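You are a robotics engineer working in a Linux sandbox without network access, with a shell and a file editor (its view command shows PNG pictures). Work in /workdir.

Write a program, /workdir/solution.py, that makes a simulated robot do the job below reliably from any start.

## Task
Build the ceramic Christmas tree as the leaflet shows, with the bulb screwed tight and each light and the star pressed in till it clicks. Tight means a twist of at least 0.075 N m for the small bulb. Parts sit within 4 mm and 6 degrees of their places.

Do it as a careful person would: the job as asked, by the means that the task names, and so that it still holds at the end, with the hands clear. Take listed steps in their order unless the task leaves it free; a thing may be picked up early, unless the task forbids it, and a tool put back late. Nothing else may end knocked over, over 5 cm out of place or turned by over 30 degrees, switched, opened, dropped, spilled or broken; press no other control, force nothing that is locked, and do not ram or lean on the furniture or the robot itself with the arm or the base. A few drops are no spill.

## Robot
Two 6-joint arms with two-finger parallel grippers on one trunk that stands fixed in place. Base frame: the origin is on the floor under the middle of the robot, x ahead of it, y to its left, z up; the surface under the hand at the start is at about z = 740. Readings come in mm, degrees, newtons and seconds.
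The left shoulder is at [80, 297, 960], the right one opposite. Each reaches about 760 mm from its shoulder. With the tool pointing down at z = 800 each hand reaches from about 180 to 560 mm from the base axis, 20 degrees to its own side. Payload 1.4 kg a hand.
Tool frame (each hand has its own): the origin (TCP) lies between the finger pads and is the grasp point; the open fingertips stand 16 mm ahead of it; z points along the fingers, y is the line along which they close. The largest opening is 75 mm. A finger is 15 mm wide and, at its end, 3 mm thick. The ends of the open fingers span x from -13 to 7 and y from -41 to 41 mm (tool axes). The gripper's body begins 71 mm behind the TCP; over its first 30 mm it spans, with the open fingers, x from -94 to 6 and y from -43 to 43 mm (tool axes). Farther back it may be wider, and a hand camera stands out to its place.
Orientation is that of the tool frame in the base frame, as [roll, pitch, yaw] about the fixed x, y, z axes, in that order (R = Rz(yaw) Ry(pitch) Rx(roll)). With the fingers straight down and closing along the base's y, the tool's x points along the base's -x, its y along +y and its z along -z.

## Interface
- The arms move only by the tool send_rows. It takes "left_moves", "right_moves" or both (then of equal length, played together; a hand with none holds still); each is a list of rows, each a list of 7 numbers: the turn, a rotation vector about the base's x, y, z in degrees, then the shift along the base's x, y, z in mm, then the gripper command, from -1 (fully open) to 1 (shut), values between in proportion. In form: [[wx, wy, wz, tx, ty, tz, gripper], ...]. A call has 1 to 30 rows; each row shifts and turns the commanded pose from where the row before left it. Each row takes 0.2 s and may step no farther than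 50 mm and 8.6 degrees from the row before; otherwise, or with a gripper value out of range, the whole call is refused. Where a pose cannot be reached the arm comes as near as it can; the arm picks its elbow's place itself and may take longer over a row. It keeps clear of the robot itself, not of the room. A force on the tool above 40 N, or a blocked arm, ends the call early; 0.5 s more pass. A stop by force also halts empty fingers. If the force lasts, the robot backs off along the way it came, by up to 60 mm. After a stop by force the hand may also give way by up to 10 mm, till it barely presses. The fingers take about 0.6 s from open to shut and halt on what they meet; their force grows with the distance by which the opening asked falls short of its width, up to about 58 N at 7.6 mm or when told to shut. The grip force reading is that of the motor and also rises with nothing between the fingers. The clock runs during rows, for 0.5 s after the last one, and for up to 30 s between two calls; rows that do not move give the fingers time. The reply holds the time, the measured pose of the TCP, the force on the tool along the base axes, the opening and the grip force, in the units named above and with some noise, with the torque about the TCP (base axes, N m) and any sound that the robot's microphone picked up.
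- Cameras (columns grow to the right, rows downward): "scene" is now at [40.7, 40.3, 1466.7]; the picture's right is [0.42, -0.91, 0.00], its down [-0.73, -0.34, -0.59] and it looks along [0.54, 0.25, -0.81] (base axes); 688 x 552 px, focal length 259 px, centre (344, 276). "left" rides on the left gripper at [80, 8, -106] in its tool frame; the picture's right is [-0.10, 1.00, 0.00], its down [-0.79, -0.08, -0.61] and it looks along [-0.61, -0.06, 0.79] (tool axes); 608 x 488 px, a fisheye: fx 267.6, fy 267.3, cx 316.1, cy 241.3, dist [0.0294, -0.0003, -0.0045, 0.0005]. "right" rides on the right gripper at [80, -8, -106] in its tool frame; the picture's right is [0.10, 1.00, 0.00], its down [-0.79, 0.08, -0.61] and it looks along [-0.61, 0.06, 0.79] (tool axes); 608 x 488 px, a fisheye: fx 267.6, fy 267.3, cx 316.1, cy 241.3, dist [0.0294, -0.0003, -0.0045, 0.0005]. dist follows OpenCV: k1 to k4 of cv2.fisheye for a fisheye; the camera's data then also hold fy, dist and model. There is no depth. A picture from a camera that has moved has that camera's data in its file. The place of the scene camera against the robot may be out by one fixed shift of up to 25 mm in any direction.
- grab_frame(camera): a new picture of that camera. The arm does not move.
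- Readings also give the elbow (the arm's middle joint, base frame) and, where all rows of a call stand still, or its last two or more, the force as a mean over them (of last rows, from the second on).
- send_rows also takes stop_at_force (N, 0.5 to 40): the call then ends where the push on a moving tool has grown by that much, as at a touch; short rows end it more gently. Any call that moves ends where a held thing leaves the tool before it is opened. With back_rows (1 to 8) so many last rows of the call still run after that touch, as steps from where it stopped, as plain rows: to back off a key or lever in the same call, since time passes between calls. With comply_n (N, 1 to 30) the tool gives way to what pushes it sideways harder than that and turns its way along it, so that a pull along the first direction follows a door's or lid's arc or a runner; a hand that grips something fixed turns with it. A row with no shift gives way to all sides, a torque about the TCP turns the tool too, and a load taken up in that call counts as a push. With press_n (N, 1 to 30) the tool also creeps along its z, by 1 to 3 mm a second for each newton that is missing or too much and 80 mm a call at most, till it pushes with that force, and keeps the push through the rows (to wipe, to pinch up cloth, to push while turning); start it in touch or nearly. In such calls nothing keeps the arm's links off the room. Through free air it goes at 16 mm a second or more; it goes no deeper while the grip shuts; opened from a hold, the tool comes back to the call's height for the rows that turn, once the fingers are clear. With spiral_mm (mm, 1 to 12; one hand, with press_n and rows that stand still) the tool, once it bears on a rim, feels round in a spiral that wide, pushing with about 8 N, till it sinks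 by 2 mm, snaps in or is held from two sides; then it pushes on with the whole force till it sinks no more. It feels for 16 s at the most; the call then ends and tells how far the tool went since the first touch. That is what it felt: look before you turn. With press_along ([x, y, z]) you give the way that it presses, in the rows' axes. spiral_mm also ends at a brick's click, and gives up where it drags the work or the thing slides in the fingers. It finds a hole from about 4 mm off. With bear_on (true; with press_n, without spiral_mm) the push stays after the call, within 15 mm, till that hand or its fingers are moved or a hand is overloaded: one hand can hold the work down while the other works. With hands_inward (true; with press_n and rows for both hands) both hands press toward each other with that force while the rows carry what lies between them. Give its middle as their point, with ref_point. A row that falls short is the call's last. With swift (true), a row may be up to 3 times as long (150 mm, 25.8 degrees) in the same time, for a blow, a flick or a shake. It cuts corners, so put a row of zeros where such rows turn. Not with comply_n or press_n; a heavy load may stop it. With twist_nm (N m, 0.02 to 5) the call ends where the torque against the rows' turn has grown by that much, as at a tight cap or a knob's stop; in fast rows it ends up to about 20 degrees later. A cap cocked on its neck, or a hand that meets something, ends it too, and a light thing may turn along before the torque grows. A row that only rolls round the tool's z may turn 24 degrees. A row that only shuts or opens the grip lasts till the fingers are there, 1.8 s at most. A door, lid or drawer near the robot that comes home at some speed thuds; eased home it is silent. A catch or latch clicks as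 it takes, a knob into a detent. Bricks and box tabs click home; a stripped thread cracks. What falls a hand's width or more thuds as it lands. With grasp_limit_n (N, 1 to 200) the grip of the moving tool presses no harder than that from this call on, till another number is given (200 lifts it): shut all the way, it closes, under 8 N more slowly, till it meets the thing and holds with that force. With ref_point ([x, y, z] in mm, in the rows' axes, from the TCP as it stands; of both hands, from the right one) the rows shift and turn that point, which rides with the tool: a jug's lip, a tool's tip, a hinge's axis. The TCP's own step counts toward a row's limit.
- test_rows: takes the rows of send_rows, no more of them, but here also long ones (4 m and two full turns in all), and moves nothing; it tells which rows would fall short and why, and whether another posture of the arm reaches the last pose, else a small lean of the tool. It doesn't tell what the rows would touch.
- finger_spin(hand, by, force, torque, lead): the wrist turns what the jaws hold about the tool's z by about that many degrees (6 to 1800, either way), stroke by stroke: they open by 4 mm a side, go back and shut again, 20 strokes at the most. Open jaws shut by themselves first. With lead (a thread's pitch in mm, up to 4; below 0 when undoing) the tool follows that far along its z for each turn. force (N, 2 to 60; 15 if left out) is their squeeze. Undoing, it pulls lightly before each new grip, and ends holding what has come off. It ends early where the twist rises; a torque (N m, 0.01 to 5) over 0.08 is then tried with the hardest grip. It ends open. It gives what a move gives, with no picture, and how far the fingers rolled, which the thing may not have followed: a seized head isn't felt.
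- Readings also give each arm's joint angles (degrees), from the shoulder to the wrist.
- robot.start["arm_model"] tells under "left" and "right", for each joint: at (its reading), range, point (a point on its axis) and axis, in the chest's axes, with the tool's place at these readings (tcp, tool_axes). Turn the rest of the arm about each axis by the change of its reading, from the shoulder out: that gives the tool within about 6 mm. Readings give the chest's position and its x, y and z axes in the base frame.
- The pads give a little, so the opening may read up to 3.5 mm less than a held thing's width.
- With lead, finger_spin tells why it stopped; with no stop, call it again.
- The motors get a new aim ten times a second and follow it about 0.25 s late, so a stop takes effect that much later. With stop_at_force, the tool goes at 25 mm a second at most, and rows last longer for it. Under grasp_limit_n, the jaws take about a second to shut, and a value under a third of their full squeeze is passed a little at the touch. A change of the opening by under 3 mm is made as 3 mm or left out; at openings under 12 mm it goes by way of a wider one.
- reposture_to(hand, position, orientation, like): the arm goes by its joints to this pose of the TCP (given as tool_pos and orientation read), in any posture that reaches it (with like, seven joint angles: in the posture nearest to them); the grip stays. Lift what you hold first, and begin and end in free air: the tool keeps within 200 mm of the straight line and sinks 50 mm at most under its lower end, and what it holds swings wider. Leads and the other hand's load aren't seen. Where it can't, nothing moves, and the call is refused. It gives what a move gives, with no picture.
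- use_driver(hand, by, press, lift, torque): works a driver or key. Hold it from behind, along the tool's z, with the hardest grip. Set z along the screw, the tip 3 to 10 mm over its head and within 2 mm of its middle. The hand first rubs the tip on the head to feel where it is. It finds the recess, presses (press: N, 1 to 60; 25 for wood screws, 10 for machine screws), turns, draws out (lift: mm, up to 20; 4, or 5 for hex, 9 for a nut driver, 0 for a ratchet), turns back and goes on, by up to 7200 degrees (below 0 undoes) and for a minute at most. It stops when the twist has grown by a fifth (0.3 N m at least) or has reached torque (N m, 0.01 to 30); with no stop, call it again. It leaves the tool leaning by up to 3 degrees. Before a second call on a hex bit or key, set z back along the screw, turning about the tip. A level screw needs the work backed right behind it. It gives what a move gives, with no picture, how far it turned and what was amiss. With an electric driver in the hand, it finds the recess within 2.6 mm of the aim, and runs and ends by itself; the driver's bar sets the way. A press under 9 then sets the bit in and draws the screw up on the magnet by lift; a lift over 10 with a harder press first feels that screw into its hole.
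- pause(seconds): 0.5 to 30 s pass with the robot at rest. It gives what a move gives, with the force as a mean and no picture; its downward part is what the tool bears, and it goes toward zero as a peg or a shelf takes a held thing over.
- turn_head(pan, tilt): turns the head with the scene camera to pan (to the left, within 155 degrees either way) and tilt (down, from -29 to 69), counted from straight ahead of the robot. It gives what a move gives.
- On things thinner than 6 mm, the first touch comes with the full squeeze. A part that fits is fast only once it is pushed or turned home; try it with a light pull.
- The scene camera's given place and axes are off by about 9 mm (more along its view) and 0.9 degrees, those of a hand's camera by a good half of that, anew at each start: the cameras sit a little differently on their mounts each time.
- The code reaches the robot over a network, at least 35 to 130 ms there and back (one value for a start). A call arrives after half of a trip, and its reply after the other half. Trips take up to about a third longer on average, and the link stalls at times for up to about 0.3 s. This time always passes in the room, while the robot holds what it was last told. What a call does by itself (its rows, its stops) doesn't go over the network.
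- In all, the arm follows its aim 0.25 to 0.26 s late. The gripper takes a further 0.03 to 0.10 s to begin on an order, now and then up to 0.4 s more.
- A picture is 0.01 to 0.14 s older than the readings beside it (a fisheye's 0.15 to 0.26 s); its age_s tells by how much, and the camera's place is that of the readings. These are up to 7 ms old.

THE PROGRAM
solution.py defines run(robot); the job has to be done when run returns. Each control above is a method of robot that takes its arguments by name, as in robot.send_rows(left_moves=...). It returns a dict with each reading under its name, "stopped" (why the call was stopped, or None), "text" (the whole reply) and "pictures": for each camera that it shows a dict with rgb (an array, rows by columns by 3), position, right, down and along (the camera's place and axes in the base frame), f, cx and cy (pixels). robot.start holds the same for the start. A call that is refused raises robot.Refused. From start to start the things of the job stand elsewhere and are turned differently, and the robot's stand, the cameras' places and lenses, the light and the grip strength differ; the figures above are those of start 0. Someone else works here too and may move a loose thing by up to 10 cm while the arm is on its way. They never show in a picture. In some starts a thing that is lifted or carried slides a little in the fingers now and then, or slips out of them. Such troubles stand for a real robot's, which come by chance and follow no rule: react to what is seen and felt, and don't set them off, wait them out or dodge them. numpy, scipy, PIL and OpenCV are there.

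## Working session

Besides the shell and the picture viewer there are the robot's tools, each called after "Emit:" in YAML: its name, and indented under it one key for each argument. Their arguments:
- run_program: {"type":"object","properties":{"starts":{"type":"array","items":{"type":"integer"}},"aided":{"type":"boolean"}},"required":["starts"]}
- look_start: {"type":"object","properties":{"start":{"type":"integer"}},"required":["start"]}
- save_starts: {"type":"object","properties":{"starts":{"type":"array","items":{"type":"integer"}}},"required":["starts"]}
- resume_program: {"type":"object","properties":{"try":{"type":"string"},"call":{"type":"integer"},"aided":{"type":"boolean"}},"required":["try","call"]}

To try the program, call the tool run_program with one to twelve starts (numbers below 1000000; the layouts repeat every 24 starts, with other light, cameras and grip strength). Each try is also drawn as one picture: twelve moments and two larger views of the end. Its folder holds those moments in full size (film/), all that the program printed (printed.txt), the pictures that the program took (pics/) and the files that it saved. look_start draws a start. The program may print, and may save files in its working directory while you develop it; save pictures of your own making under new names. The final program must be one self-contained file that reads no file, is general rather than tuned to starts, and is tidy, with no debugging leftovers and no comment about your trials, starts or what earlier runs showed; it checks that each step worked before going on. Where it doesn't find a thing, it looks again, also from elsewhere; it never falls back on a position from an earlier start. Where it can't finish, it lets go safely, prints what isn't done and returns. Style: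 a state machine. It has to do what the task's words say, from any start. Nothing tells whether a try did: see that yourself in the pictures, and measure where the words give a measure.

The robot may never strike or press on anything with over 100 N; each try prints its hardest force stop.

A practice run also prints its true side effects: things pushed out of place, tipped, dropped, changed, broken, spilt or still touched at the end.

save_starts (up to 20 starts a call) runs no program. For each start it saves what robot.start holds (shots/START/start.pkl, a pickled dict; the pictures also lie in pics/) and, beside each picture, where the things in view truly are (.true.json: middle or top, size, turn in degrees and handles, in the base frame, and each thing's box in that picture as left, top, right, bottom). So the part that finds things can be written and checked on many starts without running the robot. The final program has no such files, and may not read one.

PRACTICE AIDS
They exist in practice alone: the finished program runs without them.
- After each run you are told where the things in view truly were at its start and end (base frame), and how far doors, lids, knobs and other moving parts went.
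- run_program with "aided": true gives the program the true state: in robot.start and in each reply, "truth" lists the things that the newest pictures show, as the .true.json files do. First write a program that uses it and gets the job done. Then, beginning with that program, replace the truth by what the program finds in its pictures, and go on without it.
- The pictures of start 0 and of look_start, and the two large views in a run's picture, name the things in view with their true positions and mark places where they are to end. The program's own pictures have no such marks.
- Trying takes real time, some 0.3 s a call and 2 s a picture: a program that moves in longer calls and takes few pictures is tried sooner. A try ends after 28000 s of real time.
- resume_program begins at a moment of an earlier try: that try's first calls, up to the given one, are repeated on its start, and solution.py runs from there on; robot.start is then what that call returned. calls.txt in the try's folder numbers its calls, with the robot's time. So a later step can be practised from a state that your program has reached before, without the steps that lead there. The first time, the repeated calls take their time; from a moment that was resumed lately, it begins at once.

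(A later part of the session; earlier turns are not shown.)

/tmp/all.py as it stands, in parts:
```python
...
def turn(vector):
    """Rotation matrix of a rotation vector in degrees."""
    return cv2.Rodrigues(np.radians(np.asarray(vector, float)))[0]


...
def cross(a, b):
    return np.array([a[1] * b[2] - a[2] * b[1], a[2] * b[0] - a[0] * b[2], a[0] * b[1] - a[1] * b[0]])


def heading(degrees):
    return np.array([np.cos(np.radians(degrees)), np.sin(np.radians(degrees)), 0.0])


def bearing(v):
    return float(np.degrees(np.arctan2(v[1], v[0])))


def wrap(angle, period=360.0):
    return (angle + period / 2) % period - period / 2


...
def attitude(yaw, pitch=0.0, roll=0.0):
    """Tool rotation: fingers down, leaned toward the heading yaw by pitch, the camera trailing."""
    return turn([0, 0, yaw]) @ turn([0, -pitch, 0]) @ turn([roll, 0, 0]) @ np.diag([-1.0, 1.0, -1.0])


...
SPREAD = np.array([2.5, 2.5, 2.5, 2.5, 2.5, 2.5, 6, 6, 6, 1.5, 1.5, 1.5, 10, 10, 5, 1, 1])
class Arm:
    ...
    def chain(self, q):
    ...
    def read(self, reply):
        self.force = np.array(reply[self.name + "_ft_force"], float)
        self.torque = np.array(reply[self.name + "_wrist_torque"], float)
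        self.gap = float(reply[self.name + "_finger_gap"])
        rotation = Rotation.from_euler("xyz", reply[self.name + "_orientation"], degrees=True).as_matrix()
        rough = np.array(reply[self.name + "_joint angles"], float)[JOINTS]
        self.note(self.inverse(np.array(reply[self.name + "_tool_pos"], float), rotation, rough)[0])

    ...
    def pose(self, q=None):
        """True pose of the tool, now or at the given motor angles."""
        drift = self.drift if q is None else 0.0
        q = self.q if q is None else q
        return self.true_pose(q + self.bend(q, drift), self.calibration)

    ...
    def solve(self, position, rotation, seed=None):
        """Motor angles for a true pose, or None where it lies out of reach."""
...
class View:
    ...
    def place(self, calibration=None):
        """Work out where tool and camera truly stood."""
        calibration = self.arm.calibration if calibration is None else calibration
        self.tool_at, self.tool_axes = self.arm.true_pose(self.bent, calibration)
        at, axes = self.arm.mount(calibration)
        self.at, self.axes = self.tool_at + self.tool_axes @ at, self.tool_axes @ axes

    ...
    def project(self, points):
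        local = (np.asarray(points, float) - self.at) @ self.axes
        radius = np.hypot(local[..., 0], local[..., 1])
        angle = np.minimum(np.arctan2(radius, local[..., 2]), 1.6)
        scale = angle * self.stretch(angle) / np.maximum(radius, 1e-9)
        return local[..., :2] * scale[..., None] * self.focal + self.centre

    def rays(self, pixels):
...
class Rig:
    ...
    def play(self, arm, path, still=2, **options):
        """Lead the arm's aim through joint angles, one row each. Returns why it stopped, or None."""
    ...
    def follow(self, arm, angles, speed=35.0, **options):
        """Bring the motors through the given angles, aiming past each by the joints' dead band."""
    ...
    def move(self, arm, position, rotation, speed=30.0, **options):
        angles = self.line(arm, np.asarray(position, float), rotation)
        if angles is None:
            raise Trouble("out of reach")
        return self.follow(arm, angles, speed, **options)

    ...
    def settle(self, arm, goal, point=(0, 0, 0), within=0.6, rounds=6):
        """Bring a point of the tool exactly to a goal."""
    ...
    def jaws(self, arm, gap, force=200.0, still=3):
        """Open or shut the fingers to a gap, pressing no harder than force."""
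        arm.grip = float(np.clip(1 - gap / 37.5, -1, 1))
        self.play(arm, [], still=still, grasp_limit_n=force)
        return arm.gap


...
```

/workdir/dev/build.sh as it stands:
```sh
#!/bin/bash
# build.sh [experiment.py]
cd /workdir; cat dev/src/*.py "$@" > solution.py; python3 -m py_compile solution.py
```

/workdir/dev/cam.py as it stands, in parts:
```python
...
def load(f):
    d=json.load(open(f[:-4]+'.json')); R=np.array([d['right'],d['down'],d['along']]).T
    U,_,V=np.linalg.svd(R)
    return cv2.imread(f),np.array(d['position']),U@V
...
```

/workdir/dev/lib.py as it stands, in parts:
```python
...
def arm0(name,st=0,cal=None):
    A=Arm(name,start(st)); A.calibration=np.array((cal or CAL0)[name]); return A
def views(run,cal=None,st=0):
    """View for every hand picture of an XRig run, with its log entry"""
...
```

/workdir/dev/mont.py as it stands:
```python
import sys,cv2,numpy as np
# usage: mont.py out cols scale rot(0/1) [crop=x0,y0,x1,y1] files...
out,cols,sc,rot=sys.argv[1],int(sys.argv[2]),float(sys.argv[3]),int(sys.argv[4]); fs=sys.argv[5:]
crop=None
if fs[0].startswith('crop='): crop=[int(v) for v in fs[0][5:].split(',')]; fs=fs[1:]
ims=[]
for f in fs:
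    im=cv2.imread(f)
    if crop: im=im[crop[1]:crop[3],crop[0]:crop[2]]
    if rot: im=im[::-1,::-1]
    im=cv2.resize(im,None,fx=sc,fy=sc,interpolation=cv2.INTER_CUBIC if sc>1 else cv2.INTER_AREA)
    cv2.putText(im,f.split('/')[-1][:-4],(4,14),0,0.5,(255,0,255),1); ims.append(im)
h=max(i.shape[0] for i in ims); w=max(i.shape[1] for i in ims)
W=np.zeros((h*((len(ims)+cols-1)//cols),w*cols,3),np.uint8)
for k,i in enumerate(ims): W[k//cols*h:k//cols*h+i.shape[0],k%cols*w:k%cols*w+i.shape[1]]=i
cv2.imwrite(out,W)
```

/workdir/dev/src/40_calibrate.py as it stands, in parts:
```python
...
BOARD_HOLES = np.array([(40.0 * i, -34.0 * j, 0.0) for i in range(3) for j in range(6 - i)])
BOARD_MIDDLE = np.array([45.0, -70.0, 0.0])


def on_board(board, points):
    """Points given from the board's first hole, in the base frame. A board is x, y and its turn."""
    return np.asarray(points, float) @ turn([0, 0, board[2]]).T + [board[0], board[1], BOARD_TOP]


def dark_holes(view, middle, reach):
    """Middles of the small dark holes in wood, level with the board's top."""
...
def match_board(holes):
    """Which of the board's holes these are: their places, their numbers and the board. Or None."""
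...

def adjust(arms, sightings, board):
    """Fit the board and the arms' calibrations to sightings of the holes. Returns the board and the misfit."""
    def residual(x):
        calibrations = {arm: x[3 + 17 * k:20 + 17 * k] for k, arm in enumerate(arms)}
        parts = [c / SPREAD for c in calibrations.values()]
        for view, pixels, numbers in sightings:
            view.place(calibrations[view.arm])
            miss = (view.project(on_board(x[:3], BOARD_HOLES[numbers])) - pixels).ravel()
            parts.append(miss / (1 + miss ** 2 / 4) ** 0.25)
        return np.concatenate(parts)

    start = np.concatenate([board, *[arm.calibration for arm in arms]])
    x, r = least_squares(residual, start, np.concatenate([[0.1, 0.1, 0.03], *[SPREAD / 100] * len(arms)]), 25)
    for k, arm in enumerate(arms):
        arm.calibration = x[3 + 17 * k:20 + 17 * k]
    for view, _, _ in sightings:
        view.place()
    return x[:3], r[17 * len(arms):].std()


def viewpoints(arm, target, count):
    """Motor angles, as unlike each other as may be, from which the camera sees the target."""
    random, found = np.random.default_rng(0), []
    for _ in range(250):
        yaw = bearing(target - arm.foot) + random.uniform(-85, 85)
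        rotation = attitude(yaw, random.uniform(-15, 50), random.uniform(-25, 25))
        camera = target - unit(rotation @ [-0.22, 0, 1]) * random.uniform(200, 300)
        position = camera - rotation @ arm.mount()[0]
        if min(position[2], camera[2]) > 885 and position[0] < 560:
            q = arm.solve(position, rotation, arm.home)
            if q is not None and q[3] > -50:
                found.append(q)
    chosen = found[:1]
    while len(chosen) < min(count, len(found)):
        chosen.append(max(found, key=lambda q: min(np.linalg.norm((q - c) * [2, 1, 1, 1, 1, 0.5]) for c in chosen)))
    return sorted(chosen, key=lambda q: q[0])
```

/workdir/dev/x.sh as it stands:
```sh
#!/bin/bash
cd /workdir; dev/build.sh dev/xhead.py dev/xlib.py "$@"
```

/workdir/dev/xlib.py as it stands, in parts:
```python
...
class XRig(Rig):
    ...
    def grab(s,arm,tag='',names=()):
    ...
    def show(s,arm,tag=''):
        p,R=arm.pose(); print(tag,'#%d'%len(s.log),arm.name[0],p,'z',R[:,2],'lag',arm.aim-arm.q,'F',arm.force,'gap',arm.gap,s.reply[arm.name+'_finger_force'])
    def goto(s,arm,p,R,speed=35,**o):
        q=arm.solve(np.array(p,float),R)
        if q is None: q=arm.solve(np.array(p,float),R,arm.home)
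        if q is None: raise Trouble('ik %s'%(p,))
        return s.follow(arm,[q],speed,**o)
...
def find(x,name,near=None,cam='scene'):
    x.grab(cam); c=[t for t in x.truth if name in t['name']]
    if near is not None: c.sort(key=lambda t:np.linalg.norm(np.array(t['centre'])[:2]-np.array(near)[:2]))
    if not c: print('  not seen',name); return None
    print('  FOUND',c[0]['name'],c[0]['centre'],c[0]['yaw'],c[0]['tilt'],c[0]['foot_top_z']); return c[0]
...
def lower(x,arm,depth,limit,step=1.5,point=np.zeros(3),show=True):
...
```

View /tmp/m.png

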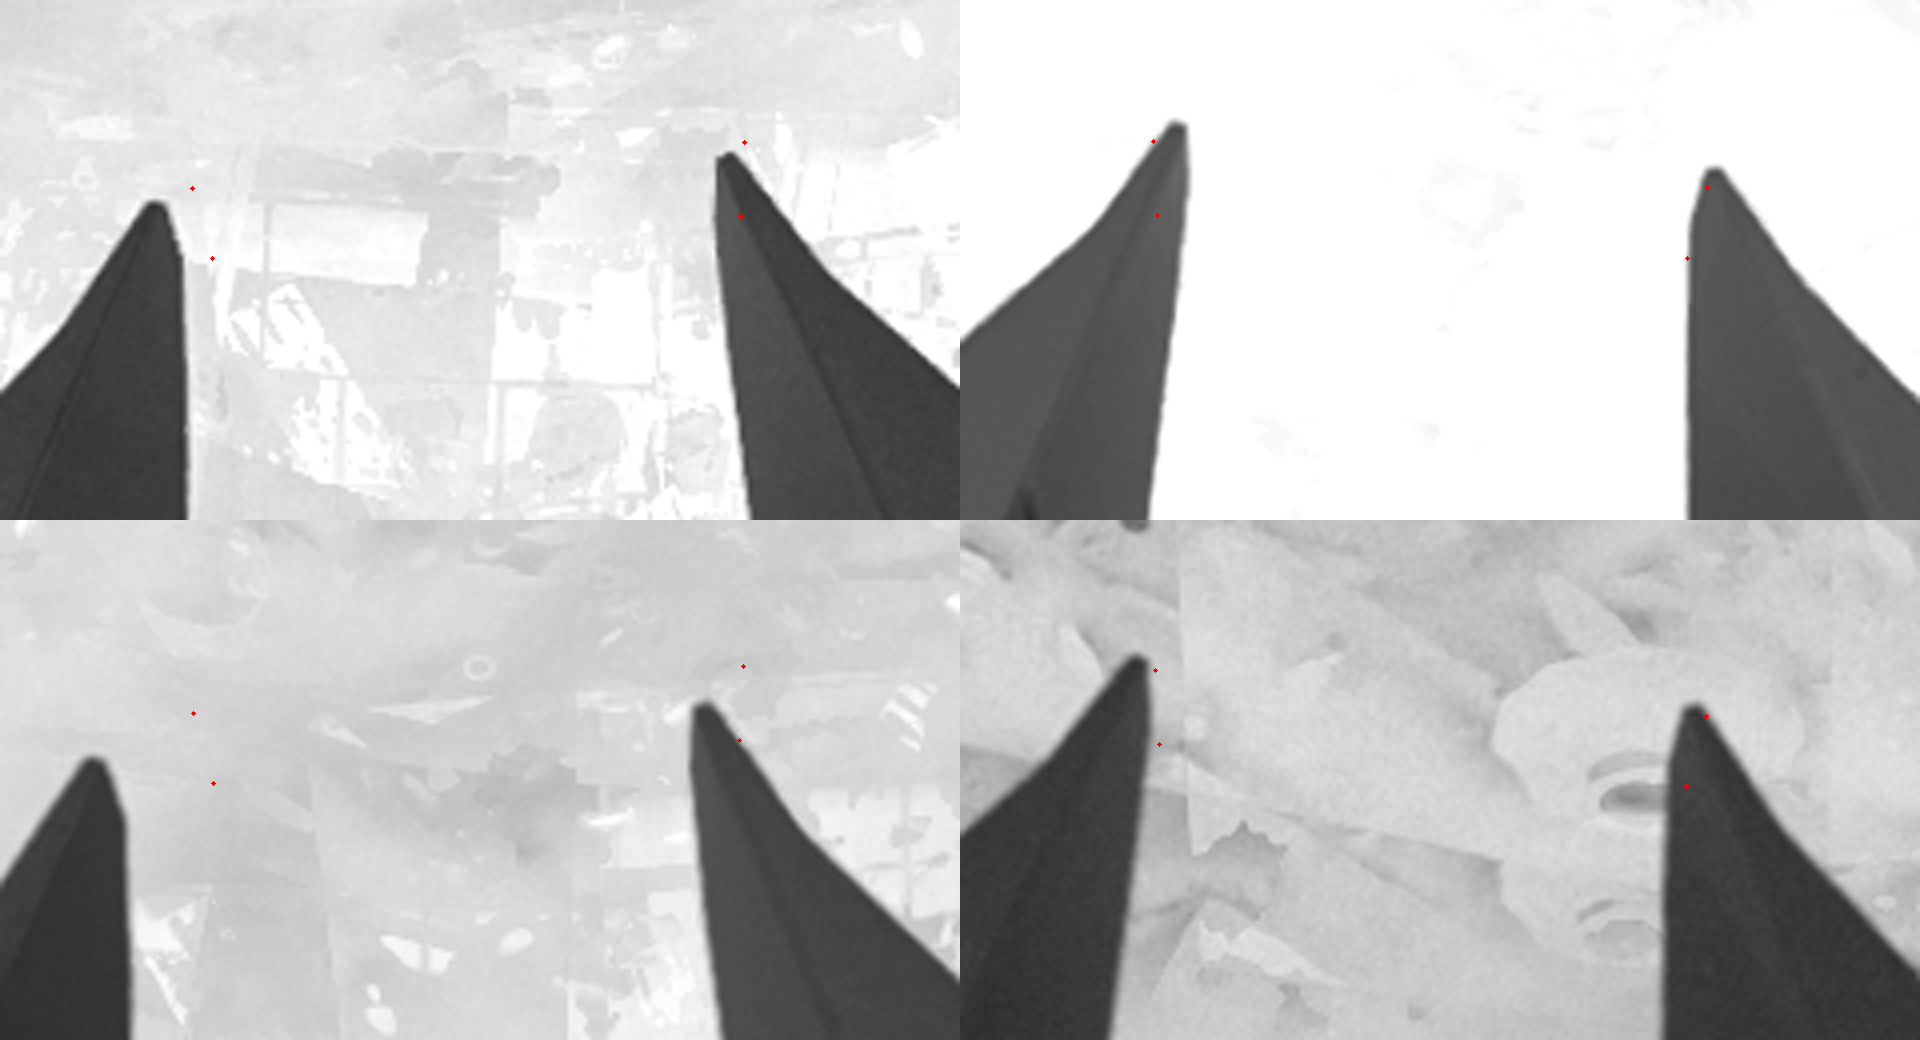

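```bash
cd /workdir/dev; python3 - <<'EOF'
s=open('src/40_calibrate.py').read()
a=s.index('def adjust'); b=s.index('def viewpoints')
s=s[:a]+'''def fingertips(views):
    """Pixels of the two open fingers' ends: what stays dark in all the views. Or None."""
    top, left = 160, 200
    bright = np.sort([view.rgb.max(2)[top:300, left:440] for view in views], 0)[-2]
    bright = cv2.resize(bright, None, fx=4, fy=4, interpolation=cv2.INTER_CUBIC)
    dark = bright < (np.percentile(bright, 5) + np.median(bright)) / 2
    _, labels, stats, _ = cv2.connectedComponentsWithStats(dark.astype(np.uint8))
    tips = []
    for label in 1 + np.argsort(-stats[1:, cv2.CC_STAT_AREA])[:2]:
        rows, columns = np.nonzero(labels[:stats[label, cv2.CC_STAT_TOP] + 8] == label)
        tips.append([(columns.mean() - 1.5) / 4 + left, (rows.mean() - 1.5) / 4 + top])
    tips = np.array(sorted(tips))
    return tips if len(tips) == 2 and 115 < tips[1, 0] - tips[0, 0] < 175 else None


def adjust(arms, sightings, tips, board):
    """Fit the board and the arms' calibrations to the holes and fingertips seen. Returns the board."""
    def residual(x):
        calibrations = {arm: x[3 + 17 * k:20 + 17 * k] for k, arm in enumerate(arms)}
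        parts = [c / SPREAD for c in calibrations.values()]
        for view, pixels, numbers in sightings:
            view.place(calibrations[view.arm])
            parts.append((view.project(on_board(x[:3], BOARD_HOLES[numbers])) - pixels).ravel())
        for view, pixels in tips:
            view.place(calibrations[view.arm])
            parts.append(2 * (view.project(view.tool_at + FINGERTIPS @ view.tool_axes.T) - pixels).ravel())
        return np.concatenate(parts)

    x = np.concatenate([board, *[arm.calibration for arm in arms]])
    step = np.concatenate([[0.1, 0.1, 0.03], *[SPREAD / 100] * len(arms)])
    for tolerance in (100, 20, 5, 2, 1, 1, 1):
        r = residual(x)
        jac = np.array([residual(x + e) - r for e in np.diag(step)]).T
        weight = 1 / (1 + (r / tolerance) ** 2)
        weight[:17 * len(arms)] = 1
        x = x - step * np.linalg.solve((jac.T * weight) @ jac, (jac.T * weight) @ r)
    for k, arm in enumerate(arms):
        arm.calibration = x[3 + 17 * k:20 + 17 * k]
    return x[:3], residual(x)[17 * len(arms):]


'''+s[b:]
s=s.replace("BOARD_MIDDLE = np.array([45.0, -70.0, 0.0])\n","BOARD_MIDDLE = np.array([45.0, -70.0, 0.0])\nFINGERTIPS = np.array([[5.5, -39.0, 16.0], [5.5, 39.0, 16.0]])\n")
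open('src/40_calibrate.py','w').write(s)
EOF
cat > cal6.py <<'EOF'
from lib import *
import time
Z={'left':np.zeros(17),'right':np.zeros(17)}
CAL={}
for st in (0,2,6,15,17,22):
    V=views(f'015_start{st}',Z,st); arms={v.arm.name:v.arm for v in V.values()}; arms=[arms['left'],arms['right']]
    S=[];board=None
    for k,v in V.items():
        m=match_board(dark_holes(v,np.array([450,0,0]),260))
        if m and len(m[0])>=11: S.append((v,v.project(m[0]),m[1])); board=m[2]
    T=[]
    for a in arms:
        vs=[v for v in V.values() if v.arm is a]; T.append((vs[0],fingertips(vs)))
    board,r=adjust(arms,S,[],board)
    for rep in range(2):
        S=[]
        for k,v in V.items():
            v.place(); h=dark_holes(v,on_board(board,BOARD_MIDDLE),130)
            if len(h)<4: continue
            d=np.linalg.norm(h[:,None]-on_board(board,BOARD_HOLES),axis=2); n=d.argmin(1); ok=d.min(1)<4
            if ok.sum()>4: S.append((v,v.project(h[ok]),n[ok]))
        board,r=adjust(arms,S,T if rep else [],board)
        if rep==0:
            for v,px in T:
                v.place(); d=v.rays(px)@v.tool_axes; o=(v.at-v.tool_at)@v.tool_axes; print('  tips',v.arm.name,(o+d*((16-o[2])/d[:,2:])).ravel())
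    print(st,len(S),'board',board,'rms',r.std().round(2),'tip res',r[-8:]/2); print(arms[0].calibration); print(arms[1].calibration)
    o=0;e=[]
    for v,px,n in S: e.append(np.sqrt((r[o:o+2*len(n)]**2).mean())); o+=2*len(n)
    print(np.round(e,1)); CAL[st]=dict(left=arms[0].calibration,right=arms[1].calibration,board=board)
pickle.dump(CAL,open('cal015.pkl','wb'))
EOF
python3 cal6.py
```

```text
  tips left [  5.15 -38.23  16.     5.73  40.55  16.  ]
  tips right [  4.73 -39.49  16.     3.71  39.59  16.  ]
0 28 board [357.09  54.73  -0.92] rms 0.64 tip res [-0.24 -0.72 -1.77  0.2   0.56 -0.09 -0.2  -1.86]
[ 0.35  0.77 -0.58 -3.36 -0.59 -0.37  2.32  3.19  0.58 -0.29 -0.4  -0.54 -1.26 -1.91 -1.16  0.15 -1.26]
[ -0.5    0.07   0.6   -2.     1.72  -0.34   3.67  -3.5  -10.6   -0.6   -0.3    0.46   1.05   1.89  -0.12   0.09  -1.02]
[0.2 0.3 0.2 0.4 0.4 0.8 0.4 0.5 0.4 0.2 0.5 0.4 0.3 0.7 0.2 0.4 0.4 0.3 0.6 0.4 0.4 0.5 0.1 0.8 0.1 0.8 2.2 1. ]
  tips left [  4.97 -38.04  16.     4.72  40.95  16.  ]
  tips right [  7.89 -39.09  16.     5.76  38.9   16.  ]
2 28 board [400.7   57.3   -0.55] rms 0.52 tip res [-0.25 -1.46 -1.52  0.05  0.26  3.66 -0.13  0.02]
[ 0.29  0.12  0.19 -2.24  0.43 -2.64  3.28 -3.53 -0.99  0.64 -0.09 -0.15 -1.88 -2.79 -0.16  0.08 -0.84]
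[-1.03 -1.36  0.54 -0.06  0.34  2.5  -2.61 -1.7   5.17 -0.47 -0.7   1.25  1.73  2.79  0.66 -0.68  0.11]
[0.2 0.4 0.3 0.3 0.4 0.4 0.2 0.6 0.1 0.3 0.4 0.2 0.4 0.3 0.2 0.4 0.4 0.2 0.4 0.3 0.2 0.3 0.2 0.8 0.3 0.4 0.8 1.2]
  tips left [  5.96 -38.31  16.     7.05  39.09  16.  ]
  tips right [  5.86 -40.38  16.     6.11  38.08  16.  ]
6 26 board [386.95  32.05   4.76] rms 0.58 tip res [-0.25  0.    0.    1.62  1.19  0.39  0.12 -0.1 ]
[-0.27  0.55 -0.51  4.13  0.03 -0.59  4.32  2.66 -3.06 -0.01 -0.87 -0.28  1.68 -4.02 -2.01  0.56 -0.89]
[ 0.65 -0.    0.65  1.41  3.44 -2.4   0.7   0.57 -9.88 -0.13 -0.24 -0.1  -1.79  3.93  0.21  0.15 -0.59]
[0.9 0.6 0.6 0.6 0.2 1.1 0.8 0.2 0.3 0.8 1.  0.4 0.2 0.2 0.3 0.2 0.2 0.3 0.5 0.7 0.3 0.8 0.2 0.2 0.3 0.2]
  tips left [  3.71 -40.03  16.     3.76  39.63  16.  ]
  tips right [  8.46 -39.35  16.     7.29  37.73  16.  ]
15 27 board [435.65 -38.04   0.01] rms 0.64 tip res [ 0.16 -1.08 -0.71 -0.14 -0.07  2.2   0.17  0.09]
[  0.25   0.91   0.01   1.79   2.03  -0.22  -1.8    3.2  -10.03   0.7   -0.25  -0.78  -1.78  -1.88  -3.71  -0.3   -1.52]
[-0.84 -0.68  0.78  2.21 -1.71  0.78  2.94 -2.25 -3.04 -0.28 -0.53  1.03  1.9   1.87 -0.83 -0.22 -0.29]
[0.3 0.3 0.4 0.4 0.6 1.5 0.6 0.5 0.5 0.5 0.2 0.6 0.2 0.7 0.7 0.4 0.6 0.4 0.4 1.  0.3 0.6 0.3 0.3 0.3 1.4 0.7]
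  tips left [  4.9  -38.45  16.     5.9   40.48  16.  ]
  tips right [ -4.1  -42.63  16.    -3.12  37.92  16.  ]
17 18 board [389.39 110.34   0.28] rms 0.82 tip res [-0.29 -0.85 -1.93  0.38  0.08 -0.04 -0.06 -0.  ]
[-0.6   0.36 -0.05  2.56  0.7  -1.1  -0.03  7.77 11.97 -0.58 -0.82 -0.65  2.39 -4.58 -3.98  0.24 -1.04]
[ 0.69 -1.4   2.45 -1.81  1.85 -2.57  1.82  1.23 -3.27 -0.13 -0.49 -0.41 -1.97  4.13  4.45 -0.37 -0.56]
[0.8 0.3 0.5 0.3 0.3 0.9 0.9 0.8 2.2 0.8 0.4 0.6 0.3 0.4 0.3 0.2 0.8 1.1]
  tips left [  5.67 -38.34  16.     6.69  40.06  16.  ]
  tips right [  7.07 -39.18  16.     5.36  39.31  16.  ]
22 24 board [439.24 120.67   1.27] rms 0.53 tip res [-0.08 -0.12 -0.82  1.99  1.11  0.58 -0.08 -0.11]
[-1.52 -0.03 -0.2   3.64 -0.14 -2.06  5.83  4.06 -6.55  0.16 -0.04 -0.39  3.1   0.35 -4.65  0.57 -0.75]
[ 0.48 -0.44  0.15 -1.3  -1.95  3.32  7.31  0.82 -0.07  0.13 -0.83 -0.32 -3.06 -0.56 -0.44 -0.64 -0.57]
[0.2 0.5 0.3 0.3 0.4 0.2 0.3 0.5 0.2 0.1 0.3 0.2 0.2 0.5 0.7 0.6 0.5 0.7 0.9 0.5 0.8 0.5 0.5 0.6]
```

```bash
cd /workdir/dev; tail -24 ../runs/011_start0/solution.py; grep -n "" ../runs/011_start0/printed.txt | sed -n 1,40p | cut -c1-220; cat ex/e6.py
```

```text
        if arm.force[2]-f0>limit: break
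def experiment(x,L,R):
    B=np.array([464,243,0.]); seat=775
    x.goto(L,[330,480,930],attitude(30,10))
    for name,h,gap,pitch,off in (('large',72,75,10,0),('middle',66,60,10,6.4),('small',82,40,35,0)):
        for k in range(2):
            t=find(x,name,cam='scene' if k==0 else 'left') or t
            c=np.array(t['centre'],float)-off*heading(t['yaw']); c[2]=740+h
            A=attitude(radial(L,c),pitch); x.jaws(L,gap)
            x.goto(L,c+[0,0,70]-A@[0,0,10],A)
        g=np.array([0,0,10.]); G=c-[0,0,5]
        x.move(L,G-A@g,A,15); x.settle(L,G,g); x.show(L,'at '+name); x.grab(L)
        x.jaws(L,0); x.show(L,'gripped')
        x.move(L,G-A@g+[0,0,20],A,10); x.show(L,'lifted'); find(x,name,cam='left')
        top=seat+h+30
        x.move(L,np.r_[G[:2],top+20]-A@g,A,20); x.show(L,'high'); t=find(x,name,cam='left')
        p,Rm=L.pose(); ax=np.array(t['centre'],float)-off*heading(t['yaw']); ax[2]=t['foot_top_z'][0]; foot=Rm.T@(ax-p); print('foot in hand',foot)
        A2=attitude(radial(L,B),pitch)
        x.move(L,B+[0,0,seat+45]-A2@foot,A2,25); x.move(L,B+[0,0,seat+18]-A2@foot,A2,10); x.settle(L,B+[0,0,seat+18],foot); x.show(L,'over'); find(x,name,cam='left')
        lower(x,L,45,10,2,foot); x.show(L,'down'); find(x,name,cam='left')
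        x.jaws(L,gap); t=find(x,name,cam='left'); seat=t['foot_top_z'][1]-14
        p,Rm=L.pose(); x.move(L,p+[0,0,50],Rm); find(x,'base')
        x.goto(L,[330,480,980],attitude(30,10))
    view(x,L,[464,243,860],260,-10,60)
1:  FOUND large tree tier [435.0, 441.0, 776.0] -180.0 0 [740.0, 812.0]
2:  FOUND large tree tier [435.0, 441.0, 776.0] -180.0 0 [740.0, 812.0]
3:at large #8 l [433.36 440.23 817.2 ] z [ 0.16  0.06 -0.98] lag [-0.1   0.25  0.1  -0.41  0.07 -0.04] F [ 1.7  0.5 -0.2] gap 74.9 0.0
4:gripped #10 l [432.86 440.94 817.19] z [ 0.16  0.06 -0.98] lag [-0.02  0.3   0.02 -0.38 -0.12  0.04] F [ 0.9 -0.7  4.4] gap 49.0 57.7
5:lifted #11 l [431.14 439.99 833.45] z [ 0.15  0.06 -0.99] lag [ 0.01 -0.48 -0.46  0.48 -0.22  0.13] F [-0.1  0.3 -5. ] gap 49.0 57.6
6:  FOUND large tree tier [432.0, 439.0, 791.0] -180.0 1 [753.0, 828.0]
7:high #13 l [432.5  439.82 904.99] z [ 0.16  0.06 -0.99] lag [-0.09 -0.45 -0.14  0.23 -0.13  0.09] F [ 1.9  0.8 -4. ] gap 49.0 57.7
8:  FOUND large tree tier [434.0, 439.0, 862.0] -180.0 1 [825.0, 900.0]
9:foot in hand [12.21 -1.33 79.06]
10:over #22 l [461.28 244.97 873.1 ] z [ 0.17 -0.02 -0.98] lag [-0.11 -0.52 -0.1  -0.26  0.02 -0.17] F [ 2.9 -0.3 -4.8] gap 49.0 57.8
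11:  FOUND large tree tier [463.0, 243.0, 830.0] 152.0 0 [793.0, 867.0]
12:   low [462.97 244.07 792.58] F [-0.5  0.2 -4.8]
13:   low [463.29 243.66 792.21] F [-0.4  0.3 -4.5]
14:   low [462.62 243.05 790.73] F [-1.5  0.4 -4.4]
15:   low [464.54 243.2  788.39] F [-2.8  0.2 -5. ]
16:   low [463.98 243.75 786.92] F [-1.3  0.  -2.9]
17:   low [463.35 243.48 785.31] F [ 0.1 -0.9 -3. ]
18:   low [461.92 243.34 782.68] F [-1.4 -0.1 -3.8]
19:   low [462.28 243.63 779.71] F [-1.9  0.9 -4.1]
20:   low [461.82 244.08 777.95] F [-1.1  0.4 -4.4]
21:   low [462.65 243.63 775.5 ] F [-2.6  0.5 -4. ]
22:   low [464.88 243.24 774.18] F [-2.6 -0.5 -2.4]
23:   low [463.72 243.47 773.46] F [-0.5  0.2 -0.8]
24:   low [462.24 243.58 772.51] F [-1.9  0.6  1.9]
25:   low [462.23 243.16 772.07] F [-3.7  0.8  5. ]
26:   low [461.39 243.15 771.69] F [-3.   0.7  8. ]
27:down #38 l [464.   244.23 851.65] z [ 0.12 -0.02 -0.99] lag [-0.09  0.49  0.59 -1.44  0.14 -0.15] F [-3.   0.7  8. ] gap 48.7 57.7
28:  FOUND large tree tier [465.0, 242.0, 811.0] 152.0 0 [775.0, 847.0]
29:  FOUND large tree tier [465.0, 243.0, 811.0] 152.0 0 [775.0, 847.0]
30:  FOUND tree base [464.0, 243.0, 763.0] -87.0 0 [740.0, 787.0]
31:  FOUND middle tree tier [317.0, 671.0, 773.0] 151.0 0 [740.0, 806.0]
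32:  FOUND middle tree tier [317.0, 671.0, 773.0] 151.0 0 [740.0, 806.0]
33:at middle #57 l [320.84 666.24 809.76] z [ 0.09  0.14 -0.99] lag [-0.11 -0.05  0.01 -0.46 -0.26 -0.16] F [-0.3 -0.9 -1.4] gap 59.8 0.0
34:gripped #59 l [320.81 666.21 809.99] z [ 0.1   0.14 -0.99] lag [-0.12  0.07 -0.16 -0.32 -0.26 -0.16] F [-0.8  0.1  1. ] gap 33.1 57.6
35:lifted #60 l [320.86 665.47 828.18] z [ 0.09  0.14 -0.99] lag [-0.11 -0.67  0.11  0.06 -0.42 -0.17] F [ 0.6  0.4 -3.3] gap 33.1 58.4
36:  FOUND middle tree tier [317.0, 669.0, 790.0] 151.0 1 [757.0, 824.0]
37:high #62 l [320.94 665.92 958.74] z [ 0.09  0.14 -0.99] lag [-0.11 -0.15  0.5  -0.25 -0.33 -0.09] F [-1.8 -3.  -3.6] gap 33.1 57.5
38:  FOUND middle tree tier [317.0, 670.0, 922.0] 151.0 0 [889.0, 955.0]
39:foot in hand [ 9.94 -1.08 69.05]
40:over #67 l [462.29 244.25 920.3 ] z [ 0.17 -0.02 -0.99] lag [ 0.01  0.04  0.11 -0.55 -0.14  0.17] F [-1.5  0.6 -1.7] gap 33.1 57.6
GRIPS=(1-24/37.5,1)
def look(x,arm):
    return View(x.grab(arm),arm)
def experiment(x,L,R):
    al=15; dl=np.array([np.sin(np.radians(al)),0,np.cos(np.radians(al))])
    x.jaws(L,0); x.jaws(R,20); x.show(L,'hold'); t=find(x,'red',[330,-20],'left')
    p,Rm=R.pose(); C=p+Rm@[16,0,11.6]; d=-Rm[:,0]
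    x.move(R,p+d*15-Rm[:,2]*20,Rm); x.grab(R); x.move(R,p+d*40-Rm[:,2]*60,Rm); x.goto(R,[300,-250,950],attitude(20,0))
    p,Rm=L.pose(); tip=Rm.T@(C+20*d-p); print('tip',tip,Rm.T@d)
    S=np.array([465,243,796.])+89*heading(212); A=attitude(radial(L,S),al)
    x.goto(L,[330,100,920],A)
    x.goto(L,S+[0,0,25]-A@tip,A,still=3); v=look(x,L); s=open_sockets(v,S,12); print('socket',s,S); S=s[0]
    x.move(L,S+[0,0,8]-A@tip,A,10); x.settle(L,S+[0,0,4],tip,0.4,8); x.show(L,'over'); v=look(x,L); print(open_sockets(v,S,12))
    lower(x,L,22,32,1.0,tip); x.show(L,'down'); find(x,'red',S,'left'); find(x,'large'); find(x,'base')
    x.jaws(L,25); find(x,'red',S,'left'); p,Rm=L.pose(); x.move(L,p+[0,0,40],Rm,still=3);find(x,'red',S,'left'); find(x,'large',S,'left')
```

```bash
cd /workdir/dev; cat > t1.py <<'EOF'
from lib import *
rows=[]
for run in ('008','009','010','011','012','013','014'):
    try: log=pickle.load(open(f'../runs/{run}_start0/log.pkl','rb'))
    except Exception as e: continue
    A=[arm0('left'),arm0('right')]
    for e in log:
        if 'aim' not in e or e['r']['stopped']: continue
        for k,a in enumerate(A):
            q=e['q'][k]; at,R,P,X=a.chain(q); F=np.array(e['r'][a.name+'_ft_force']); T=np.array(e['r'][a.name+'_wrist_torque'])
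            tau=np.cross(X,at-P)@F*1e-3+X@T
            rows.append((int(run),k,*tau,*(e['aim'][k]-q),np.linalg.norm(F)))
rows=np.array(rows); print(len(rows))
for j in range(6):
    t,l=rows[:,2+j],rows[:,8+j]; ok=(np.abs(l)<4)&np.isin(rows[:,0],(11,12,13,14))
    k=np.polyfit(l[ok],t[ok],1); print(j,k,np.std(t[ok]-np.polyval(k,l[ok])).round(3),t[ok].std().round(2),np.abs(t[ok]).max().round(1))
EOF
python3 t1.py
```

```text
926
0 [-1.16  0.07] 0.546 0.57 3.9
1 [-2.59 -0.28] 1.671 2.06 11.4
2 [-0.55 -0.13] 0.992 1.01 5.3
3 [-0.18  0.07] 0.339 0.36 1.7
4 [-0.2  -0.01] 0.104 0.14 0.9
5 [-0.05 -0.  ] 0.063 0.07 0.4
```

```bash
cd /workdir/dev; cat > ex/e9.py <<'EOF'
GRIPS=(1,-1)
def taus(x,a):
    at,R,P,X=a.chain(a.q); return np.cross(X,at-P)@a.force*1e-3+X@a.torque
def experiment(x,L,R):
    g=np.array([0,0,16.]); x.jaws(R,0)
    for G,A in ((np.array([450,-80,758.4]),attitude(28,40)),(np.array([400,-80,758.4]),attitude(-40,30))):
        x.goto(R,G-A@g+[0,0,60],A); x.move(R,G-A@g+[0,0,8],A,15); x.settle(R,G+[0,0,5],g)
        lower(x,R,20,3,1.5,g,False); x.show(R,'touch'); q0=R.q.copy()
        at,Rm,P,X=R.chain(R.q); J=np.cross(X,at+Rm@g-P)*1e-3
        for F in (5,10,15,20,25,15,5):
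            t=J@[0,0,-F]; aim=q0+t/np.array([1.4,1.4,1.4,1.0,1.0,1.0])
            x.play(R,[(R.aim+aim)/2,aim],3); p,Rm=R.pose(); print(F,'F',R.force,'tau',-taus(x,R),'lag',R.aim-R.q,'dq',R.q-q0,p+Rm@g)
        x.move(R,G-A@g+[0,0,60],A,15)
EOF
./x.sh dev/ex/e9.py
```

```text
(no output)
```

Emit:
resume_program:
  try: "011_start0"
  call: 38
  aided: true

```text
start 0: the program ran to its end; ended at 90 s after 30 calls; force stops 4, the hardest at 63 N; side effects: tree large is still touched; picture: runs/016_start0/film.png
truly, at the start (base frame, mm): tree base middle [464.0, 243.0, 763.0], turned -87.0 degrees; large tree tier middle [435.0, 441.0, 776.0], turned -180.0 degrees; middle tree tier middle [317.0, 671.0, 773.0], turned 151.0 degrees; small tree tier middle [595.0, 642.0, 781.0], turned -55.0 degrees; small bulb middle [274.0, -16.0, 751.0], turned -138.0 degrees; red peg light middle [292.0, -171.0, 746.0], turned -46.0 degrees; red peg light middle [588.0, -11.0, 746.0], turned -21.0 degrees; red peg light middle [282.0, 133.0, 746.0], turned -61.0 degrees; red peg light middle [391.0, 132.0, 746.0], turned -155.0 degrees; red peg light middle [507.0, -215.0, 746.0], turned 58.0 degrees; yellow peg light middle [264.0, 220.0, 746.0], turned -22.0 degrees; yellow peg light middle [577.0, 218.0, 746.0], turned -156.0 degrees; yellow peg light middle [478.0, 112.0, 746.0], turned 149.0 degrees; yellow peg light middle [368.0, -179.0, 746.0], turned 52.0 degrees; yellow peg light middle [543.0, 124.0, 746.0], turned -164.0 degrees; blue peg light middle [340.0, 228.0, 746.0], turned -150.0 degrees
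truly, at the end (base frame, mm): tree base middle [464.0, 243.0, 763.0], turned -87.0 degrees; large tree tier middle [464.0, 243.0, 811.0], turned 153.0 degrees; middle tree tier middle [317.0, 671.0, 773.0], turned 151.0 degrees; small tree tier middle [595.0, 642.0, 781.0], turned -55.0 degrees; small bulb middle [274.0, -16.0, 751.0], turned -138.0 degrees; red peg light middle [292.0, -171.0, 746.0], turned -46.0 degrees; red peg light middle [588.0, -11.0, 746.0], turned -21.0 degrees; red peg light middle [658.0, -122.0, 746.0], turned -170.0 degrees; red peg light middle [282.0, 133.0, 746.0], turned -61.0 degrees; red peg light middle [391.0, 132.0, 746.0], turned -155.0 degrees; red peg light middle [507.0, -215.0, 746.0], turned 58.0 degrees; yellow peg light middle [264.0, 220.0, 746.0], turned -22.0 degrees; yellow peg light middle [478.0, 112.0, 746.0], turned 149.0 degrees; yellow peg light middle [368.0, -179.0, 746.0], turned 52.0 degrees; yellow peg light middle [543.0, 124.0, 746.0], turned -164.0 degrees; blue peg light middle [340.0, 228.0, 746.0], turned -150.0 degrees
q [ -0.09   4.36   2.91 -14.25   0.33  -0.15] [468.08 -71.63 749.74]
25 F [ 0.3 -0.6 31.7] tau [ 0.31 14.26  8.98  4.96 -0.07  0.02] lag [ 0.14  2.16  1.44 21.42 -0.69  0.08] dq [ -0.14   5.54   3.67 -18.28   0.82  -0.13] [472.86 -71.22 747.74]
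15 F [ 0.  -0.8 18.5] tau [ 0.32  8.27  5.26  2.73 -0.06  0.  ] lag [ 0.11  1.23  0.94 14.18 -0.41  0.06] dq [ -0.11   3.39   2.12 -12.3    0.49  -0.09] [470.65 -71.44 756.28]
5 F [2.4 1.4 4.3] tau [-0.03  2.48  2.43  1.22  0.05 -0.02] lag [0.14 0.23 0.39 5.97 0.36 0.06] dq [-0.14  1.31  0.63 -5.35 -0.34 -0.07] [462.97 -72.98 762.31]
touch #22 r [393.74 -75.12 776.27] z [ 0.37 -0.32 -0.87] lag [ 0.04  0.69 -0.42 -0.28  0.37  0.57] F [ 0.1 -0.2  4.6] gap 0.0 44.9
5 F [-3.1  1.8 19.3] tau [-1.26  7.05  3.53 -0.2  -0.16  0.04] lag [-0.1   1.06  0.64  0.06 -1.01 -0.03] dq [ 0.1   0.3   0.12 -0.02  0.79  0.03] [399.5  -82.74 760.58]
10 F [-4.7  4.5 30.5] tau [-2.51 11.27  5.9  -0.04 -0.2   0.03] lag [-0.22  1.98  0.37  0.89 -1.58  0.07] dq [ 0.22  0.74  1.16 -0.79  1.14 -0.06] [395.58 -86.4  754.26]
  STOP stopped in row 3 (right hand): the force on the tool passed its limit at 48 N (the readings are from after the stop); the commanded pose is now the measured one
15 F [-3.3  1.8 16.6] tau [-1.32  6.05  2.94 -0.16 -0.19  0.03] lag [0. 0. 0. 0. 0. 0.] dq [ 0.61  0.68  0.94 -1.29  3.13 -0.08] [400.88 -86.44 757.5 ]
  STOP stopped in row 3 (right hand): the force on the tool passed its limit at 63 N (the readings are from after the stop); the commanded pose is now the measured one
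20 F [-3.1  0.9 12.6] tau [-1.02  4.44  1.93 -0.33 -0.17  0.11] lag [0. 0. 0. 0. 0. 0.] dq [ 0.87  0.7   0.37 -0.82  4.13 -0.02] [403.47 -85.85 760.44]
  STOP stopped in row 3 (right hand): the force on the tool passed its limit at 58 N (the readings are from after the stop); the commanded pose is now the measured one
25 F [-3.1  1.8 13.1] tau [-1.29  4.75  2.27 -0.16 -0.12  0.05] lag [0. 0. 0. 0. 0. 0.] dq [ 1.26  0.58  0.86 -1.48  5.1  -0.06] [403.54 -86.08 760.67]
  STOP stopped in row 3 (right hand): the force on the tool passed its limit at 57 N (the readings are from after the stop); the commanded pose is now the measured one
15 F [-3.6  2.6 14.8] tau [-1.67  5.44  2.69 -0.12 -0.01  0.03] lag [0. 0. 0. 0. 0. 0.] dq [ 1.    0.73  0.37 -0.87  4.54 -0.08] [403.65 -85.57 760.93]
5 F [-3.8  3.4 26.6] tau [-1.97  9.93  5.21 -0.02 -0.41  0.03] lag [-0.35  0.4   0.58  0.19 -3.18  0.08] dq [ 0.35  0.96  0.18 -0.14  2.96 -0.07] [401.07 -87.35 758.28]
```

```bash
cd /workdir/dev
python3 - <<'EOF'
import pickle,re,numpy as np
c=pickle.load(open('cal015.pkl','rb'))[0]; print(c)
EOF
cat >> xlib.py <<'EOF'
STIFF=np.array([6.5,6.5,6.5,0.21,0.18,0.18])
def load(arm,force,point):
    at,Rm,P,X=arm.chain(arm.q); return np.cross(X,at+Rm@point-P)@force*1e-3/STIFF
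def tp(arm,point):
    p,R=arm.pose(); return p+R@point
def swing(x,arm,point,by,lift=0,speed=20):
    p,R=arm.pose(); c=p+R@point+[0,0,lift]; q=arm.q; path=[]
    for a in np.linspace(0,by,int(abs(by)/8)+2):
        A=turn([0,0,a])@R; q=arm.solve(c-A@point,A,q); path.append(q)
    x.follow(arm,path,speed)
EOF
cat > ex/e10.py <<'EOF'
GRIPS=(1,-1)
def experiment(x,L,R):
    B=np.array([464,243,847.]); g=np.array([0,0,10.]); st=bearing(R.foot-B); print('station',st)
    x.jaws(L,75); p,Rm=L.pose(); C=p+Rm@g; print(C); C=np.r_[C[:2],842]; x.move(L,p+[0,0,20],Rm,15)
    by=wrap(st-153,60); A=attitude(st+90-by,25)
    x.goto(L,C-A@g+[0,0,20],A); x.move(L,C-A@g,A,15); x.settle(L,C,g); x.grab(L); x.jaws(L,0); x.show(L,'grip')
    swing(x,L,g,by,2.5); x.show(L,'turned'); lower(x,L,10,2,1.5,g); t=find(x,'large',cam='left')
    q0=L.q.copy(); x.play(L,[q0+load(L,[0,0,-15],g)],3); x.show(L,'press'); print(tp(L,g)); t=find(x,'large',cam='left')
    c=np.array([292,-171,745.85]); yaw=-46; A=attitude(yaw,-35); h=np.array([3,0,16.]); G=c-3*heading(yaw)
    x.jaws(R,26); x.goto(R,G-A@h+[0,0,60],A); x.grab(R); x.move(R,G-A@h+[0,0,10],A,15); x.settle(R,G+[0,0,6],h); x.grab(R)
    lower(x,R,10,1.5,1.2,h); x.show(R,'at'); x.grab(R)
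    x.jaws(R,0); x.show(R,'gripped'); x.grab(R); p,Rm=R.pose(); x.move(R,p+[0,0,60],Rm,15); x.show(R,'lifted'); find(x,'red',c,'right')
    down=A.T@-heading(yaw); tip=h+17*down; print('tip',tip,down)
    S=np.r_[t['centre'][:2],797]+89*heading(st+wrap(t['yaw']-st,60)); A=attitude(bearing(S-R.foot),55)
    x.goto(R,S+[0,0,70]-40*heading(st+180)-A@tip,A); x.move(R,S+[0,0,50]-A@tip,A,15,still=3); x.grab(R); x.grab(L)
    x.move(R,S+[0,0,25]-A@tip,A,15,still=3); x.grab(R); x.grab(L)
    x.move(R,S+[0,0,10]-A@tip,A,15); x.settle(R,S+[0,0,8],tip); x.show(R,'hover'); x.grab(R); x.grab(L); find(x,'red',S)
EOF
./x.sh dev/ex/e10.py
```

```text
{'left': array([ 0.35393445,  0.77189988, -0.58099614, -3.36492954, -0.59344825,
       -0.36928156,  2.31969545,  3.18887345,  0.57567679, -0.29087329,
       -0.40195436, -0.54001923, -1.26082216, -1.9099733 , -1.16216069,
        0.14994953, -1.26364266]), 'right': array([ -0.50237606,   0.07296375,   0.59613698,  -2.00113582,
         1.71897907,  -0.33836661,   3.6722253 ,  -3.50036828,
       -10.59725413,  -0.59645186,  -0.29794527,   0.4616695 ,
         1.0519028 ,   1.88947453,  -0.11570801,   0.09480212,
        -1.02465334]), 'board': array([357.08946956,  54.73212939,  -0.91714624])}
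```

Emit:
resume_program:
  try: "011_start0"
  call: 38
  aided: true

```text
start 0: the program ran to its end; ended at 94 s after 49 calls; force stops 0; side effects: tree large is still touched; tree red0 is still touched; picture: runs/017_start0/film.png
truly, at the start (base frame, mm): tree base middle [464.0, 243.0, 763.0], turned -87.0 degrees; large tree tier middle [435.0, 441.0, 776.0], turned -180.0 degrees; middle tree tier middle [317.0, 671.0, 773.0], turned 151.0 degrees; small tree tier middle [595.0, 642.0, 781.0], turned -55.0 degrees; small bulb middle [274.0, -16.0, 751.0], turned -138.0 degrees; red peg light middle [292.0, -171.0, 746.0], turned -46.0 degrees; red peg light middle [588.0, -11.0, 746.0], turned -21.0 degrees; red peg light middle [282.0, 133.0, 746.0], turned -61.0 degrees; red peg light middle [391.0, 132.0, 746.0], turned -155.0 degrees; red peg light middle [507.0, -215.0, 746.0], turned 58.0 degrees; yellow peg light middle [264.0, 220.0, 746.0], turned -22.0 degrees; yellow peg light middle [577.0, 218.0, 746.0], turned -156.0 degrees; yellow peg light middle [478.0, 112.0, 746.0], turned 149.0 degrees; yellow peg light middle [368.0, -179.0, 746.0], turned 52.0 degrees; yellow peg light middle [543.0, 124.0, 746.0], turned -164.0 degrees; blue peg light middle [340.0, 228.0, 746.0], turned -150.0 degrees
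truly, at the end (base frame, mm): tree base middle [464.0, 243.0, 763.0], turned -87.0 degrees; large tree tier middle [465.0, 242.0, 811.0], turned 172.0 degrees; middle tree tier middle [317.0, 671.0, 773.0], turned 151.0 degrees; small bulb middle [274.0, -16.0, 751.0], turned -138.0 degrees; red peg light middle [407.0, 174.0, 823.0], turned -128.0 degrees; red peg light middle [588.0, -11.0, 746.0], turned -21.0 degrees; red peg light middle [282.0, 133.0, 746.0], turned -61.0 degrees; red peg light middle [391.0, 132.0, 746.0], turned -155.0 degrees; yellow peg light middle [264.0, 220.0, 746.0], turned -22.0 degrees; yellow peg light middle [577.0, 218.0, 746.0], turned -156.0 degrees; yellow peg light middle [478.0, 112.0, 746.0], turned 149.0 degrees; yellow peg light middle [368.0, -179.0, 746.0], turned 52.0 degrees; yellow peg light middle [543.0, 124.0, 746.0], turned -164.0 degrees; blue peg light middle [340.0, 228.0, 746.0], turned -150.0 degrees; blue peg light middle [360.0, 91.0, 746.0], turned -155.0 degrees; blue peg light middle [527.0, -73.0, 746.0], turned -132.0 degrees
station -126.6497908285941
[466.05 243.02 838.23]
grip #12 l [463.05 245.93 851.54] z [ 0.24 -0.36 -0.9 ] lag [ 0.09 -0.73 -0.53  1.14  0.22 -0.11] F [-1.   0.2  0.5] gap 49.4 57.8
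turned #13 l [461.4  245.34 850.83] z [ 0.35 -0.26 -0.9 ] lag [ 0.16 -0.49 -0.24 -0.01  0.97  1.71] F [-2.   1.6  7.2] gap 49.4 58.0
   low [464.89 242.97 841.52] F [-2.5  1.7  9.9]
  FOUND large tree tier [465.0, 242.0, 811.0] 171.0 0 [775.0, 847.0]
press #16 l [459.33 246.36 847.26] z [ 0.34 -0.26 -0.91] lag [0.21 0.59 0.41 2.99 1.38 0.04] F [-3.5  0.9 25.5] gap 49.4 58.1
[462.72 243.8  838.21]
  FOUND large tree tier [465.0, 242.0, 811.0] 171.0 0 [775.0, 847.0]
   low [ 289.93 -169.31  750.95] F [-0.6 -0.2  0.7]
   low [ 289.74 -168.42  749.74] F [-0.6 -0.4  0.2]
   low [ 289.66 -168.55  749.17] F [0.4 0.2 0.9]
   low [ 291.14 -168.63  746.97] F [-1.1  0.1  1.2]
   low [ 290.83 -168.31  746.77] F [-0.9 -1.6  4.1]
at #28 r [ 299.09 -176.64  758.06] z [-0.41  0.41 -0.81] lag [ 0.03  0.38 -0.08 -0.15  0.09  0.31] F [-0.9 -1.6  4.1] gap 26.2 0.2
gripped #30 r [ 299.37 -176.44  758.02] z [-0.41  0.41 -0.81] lag [ 0.07  0.2   0.11 -0.33  0.24  0.28] F [-1.3 -0.4  3.7] gap 10.1 57.8
lifted #32 r [ 299.47 -176.32  817.35] z [-0.41  0.41 -0.81] lag [ 0.01 -0.15 -0.28  0.71  0.15 -0.14] F [ 0.   0.5 -0.6] gap 10.1 58.3
  FOUND red peg light [294.0, -169.0, 805.0] 36.0 90 [799.0, 811.0]
tip [16.93 -0.   25.75] [ 0.82 -0.    0.57]
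hover #46 r [402.79 163.59 833.47] z [ 0.48  0.66 -0.58] lag [ 0.08  0.03  0.05 -0.6   0.32 -0.28] F [-1.8 -0.7 -0.5] gap 10.1 57.8
  FOUND red peg light [407.0, 174.0, 823.0] -128.0 1 [803.0, 843.0]
```

```bash
cd /workdir; ls runs/017_start0/pics/*.png | tail -16; python3 dev/mont.py /tmp/m.png 3 1 1 $(ls runs/017_start0/pics/*.png | tail -7 | head -6); python3 dev/mont.py /tmp/m2.png 4 2 1 crop=200,130,430,330 $(ls runs/017_start0/pics/*right.png | tail -8)
```

```text
runs/017_start0/pics/060_left.png
runs/017_start0/pics/065_left.png
runs/017_start0/pics/067_left.png
runs/017_start0/pics/071_right.png
runs/017_start0/pics/074_right.png
runs/017_start0/pics/081_right.png
runs/017_start0/pics/083_right.png
runs/017_start0/pics/086_right.png
runs/017_start0/pics/090_right.png
runs/017_start0/pics/091_left.png
runs/017_start0/pics/093_right.png
runs/017_start0/pics/094_left.png
runs/017_start0/pics/102_right.png
runs/017_start0/pics/103_left.png
runs/017_start0/pics/104_scene.png
```

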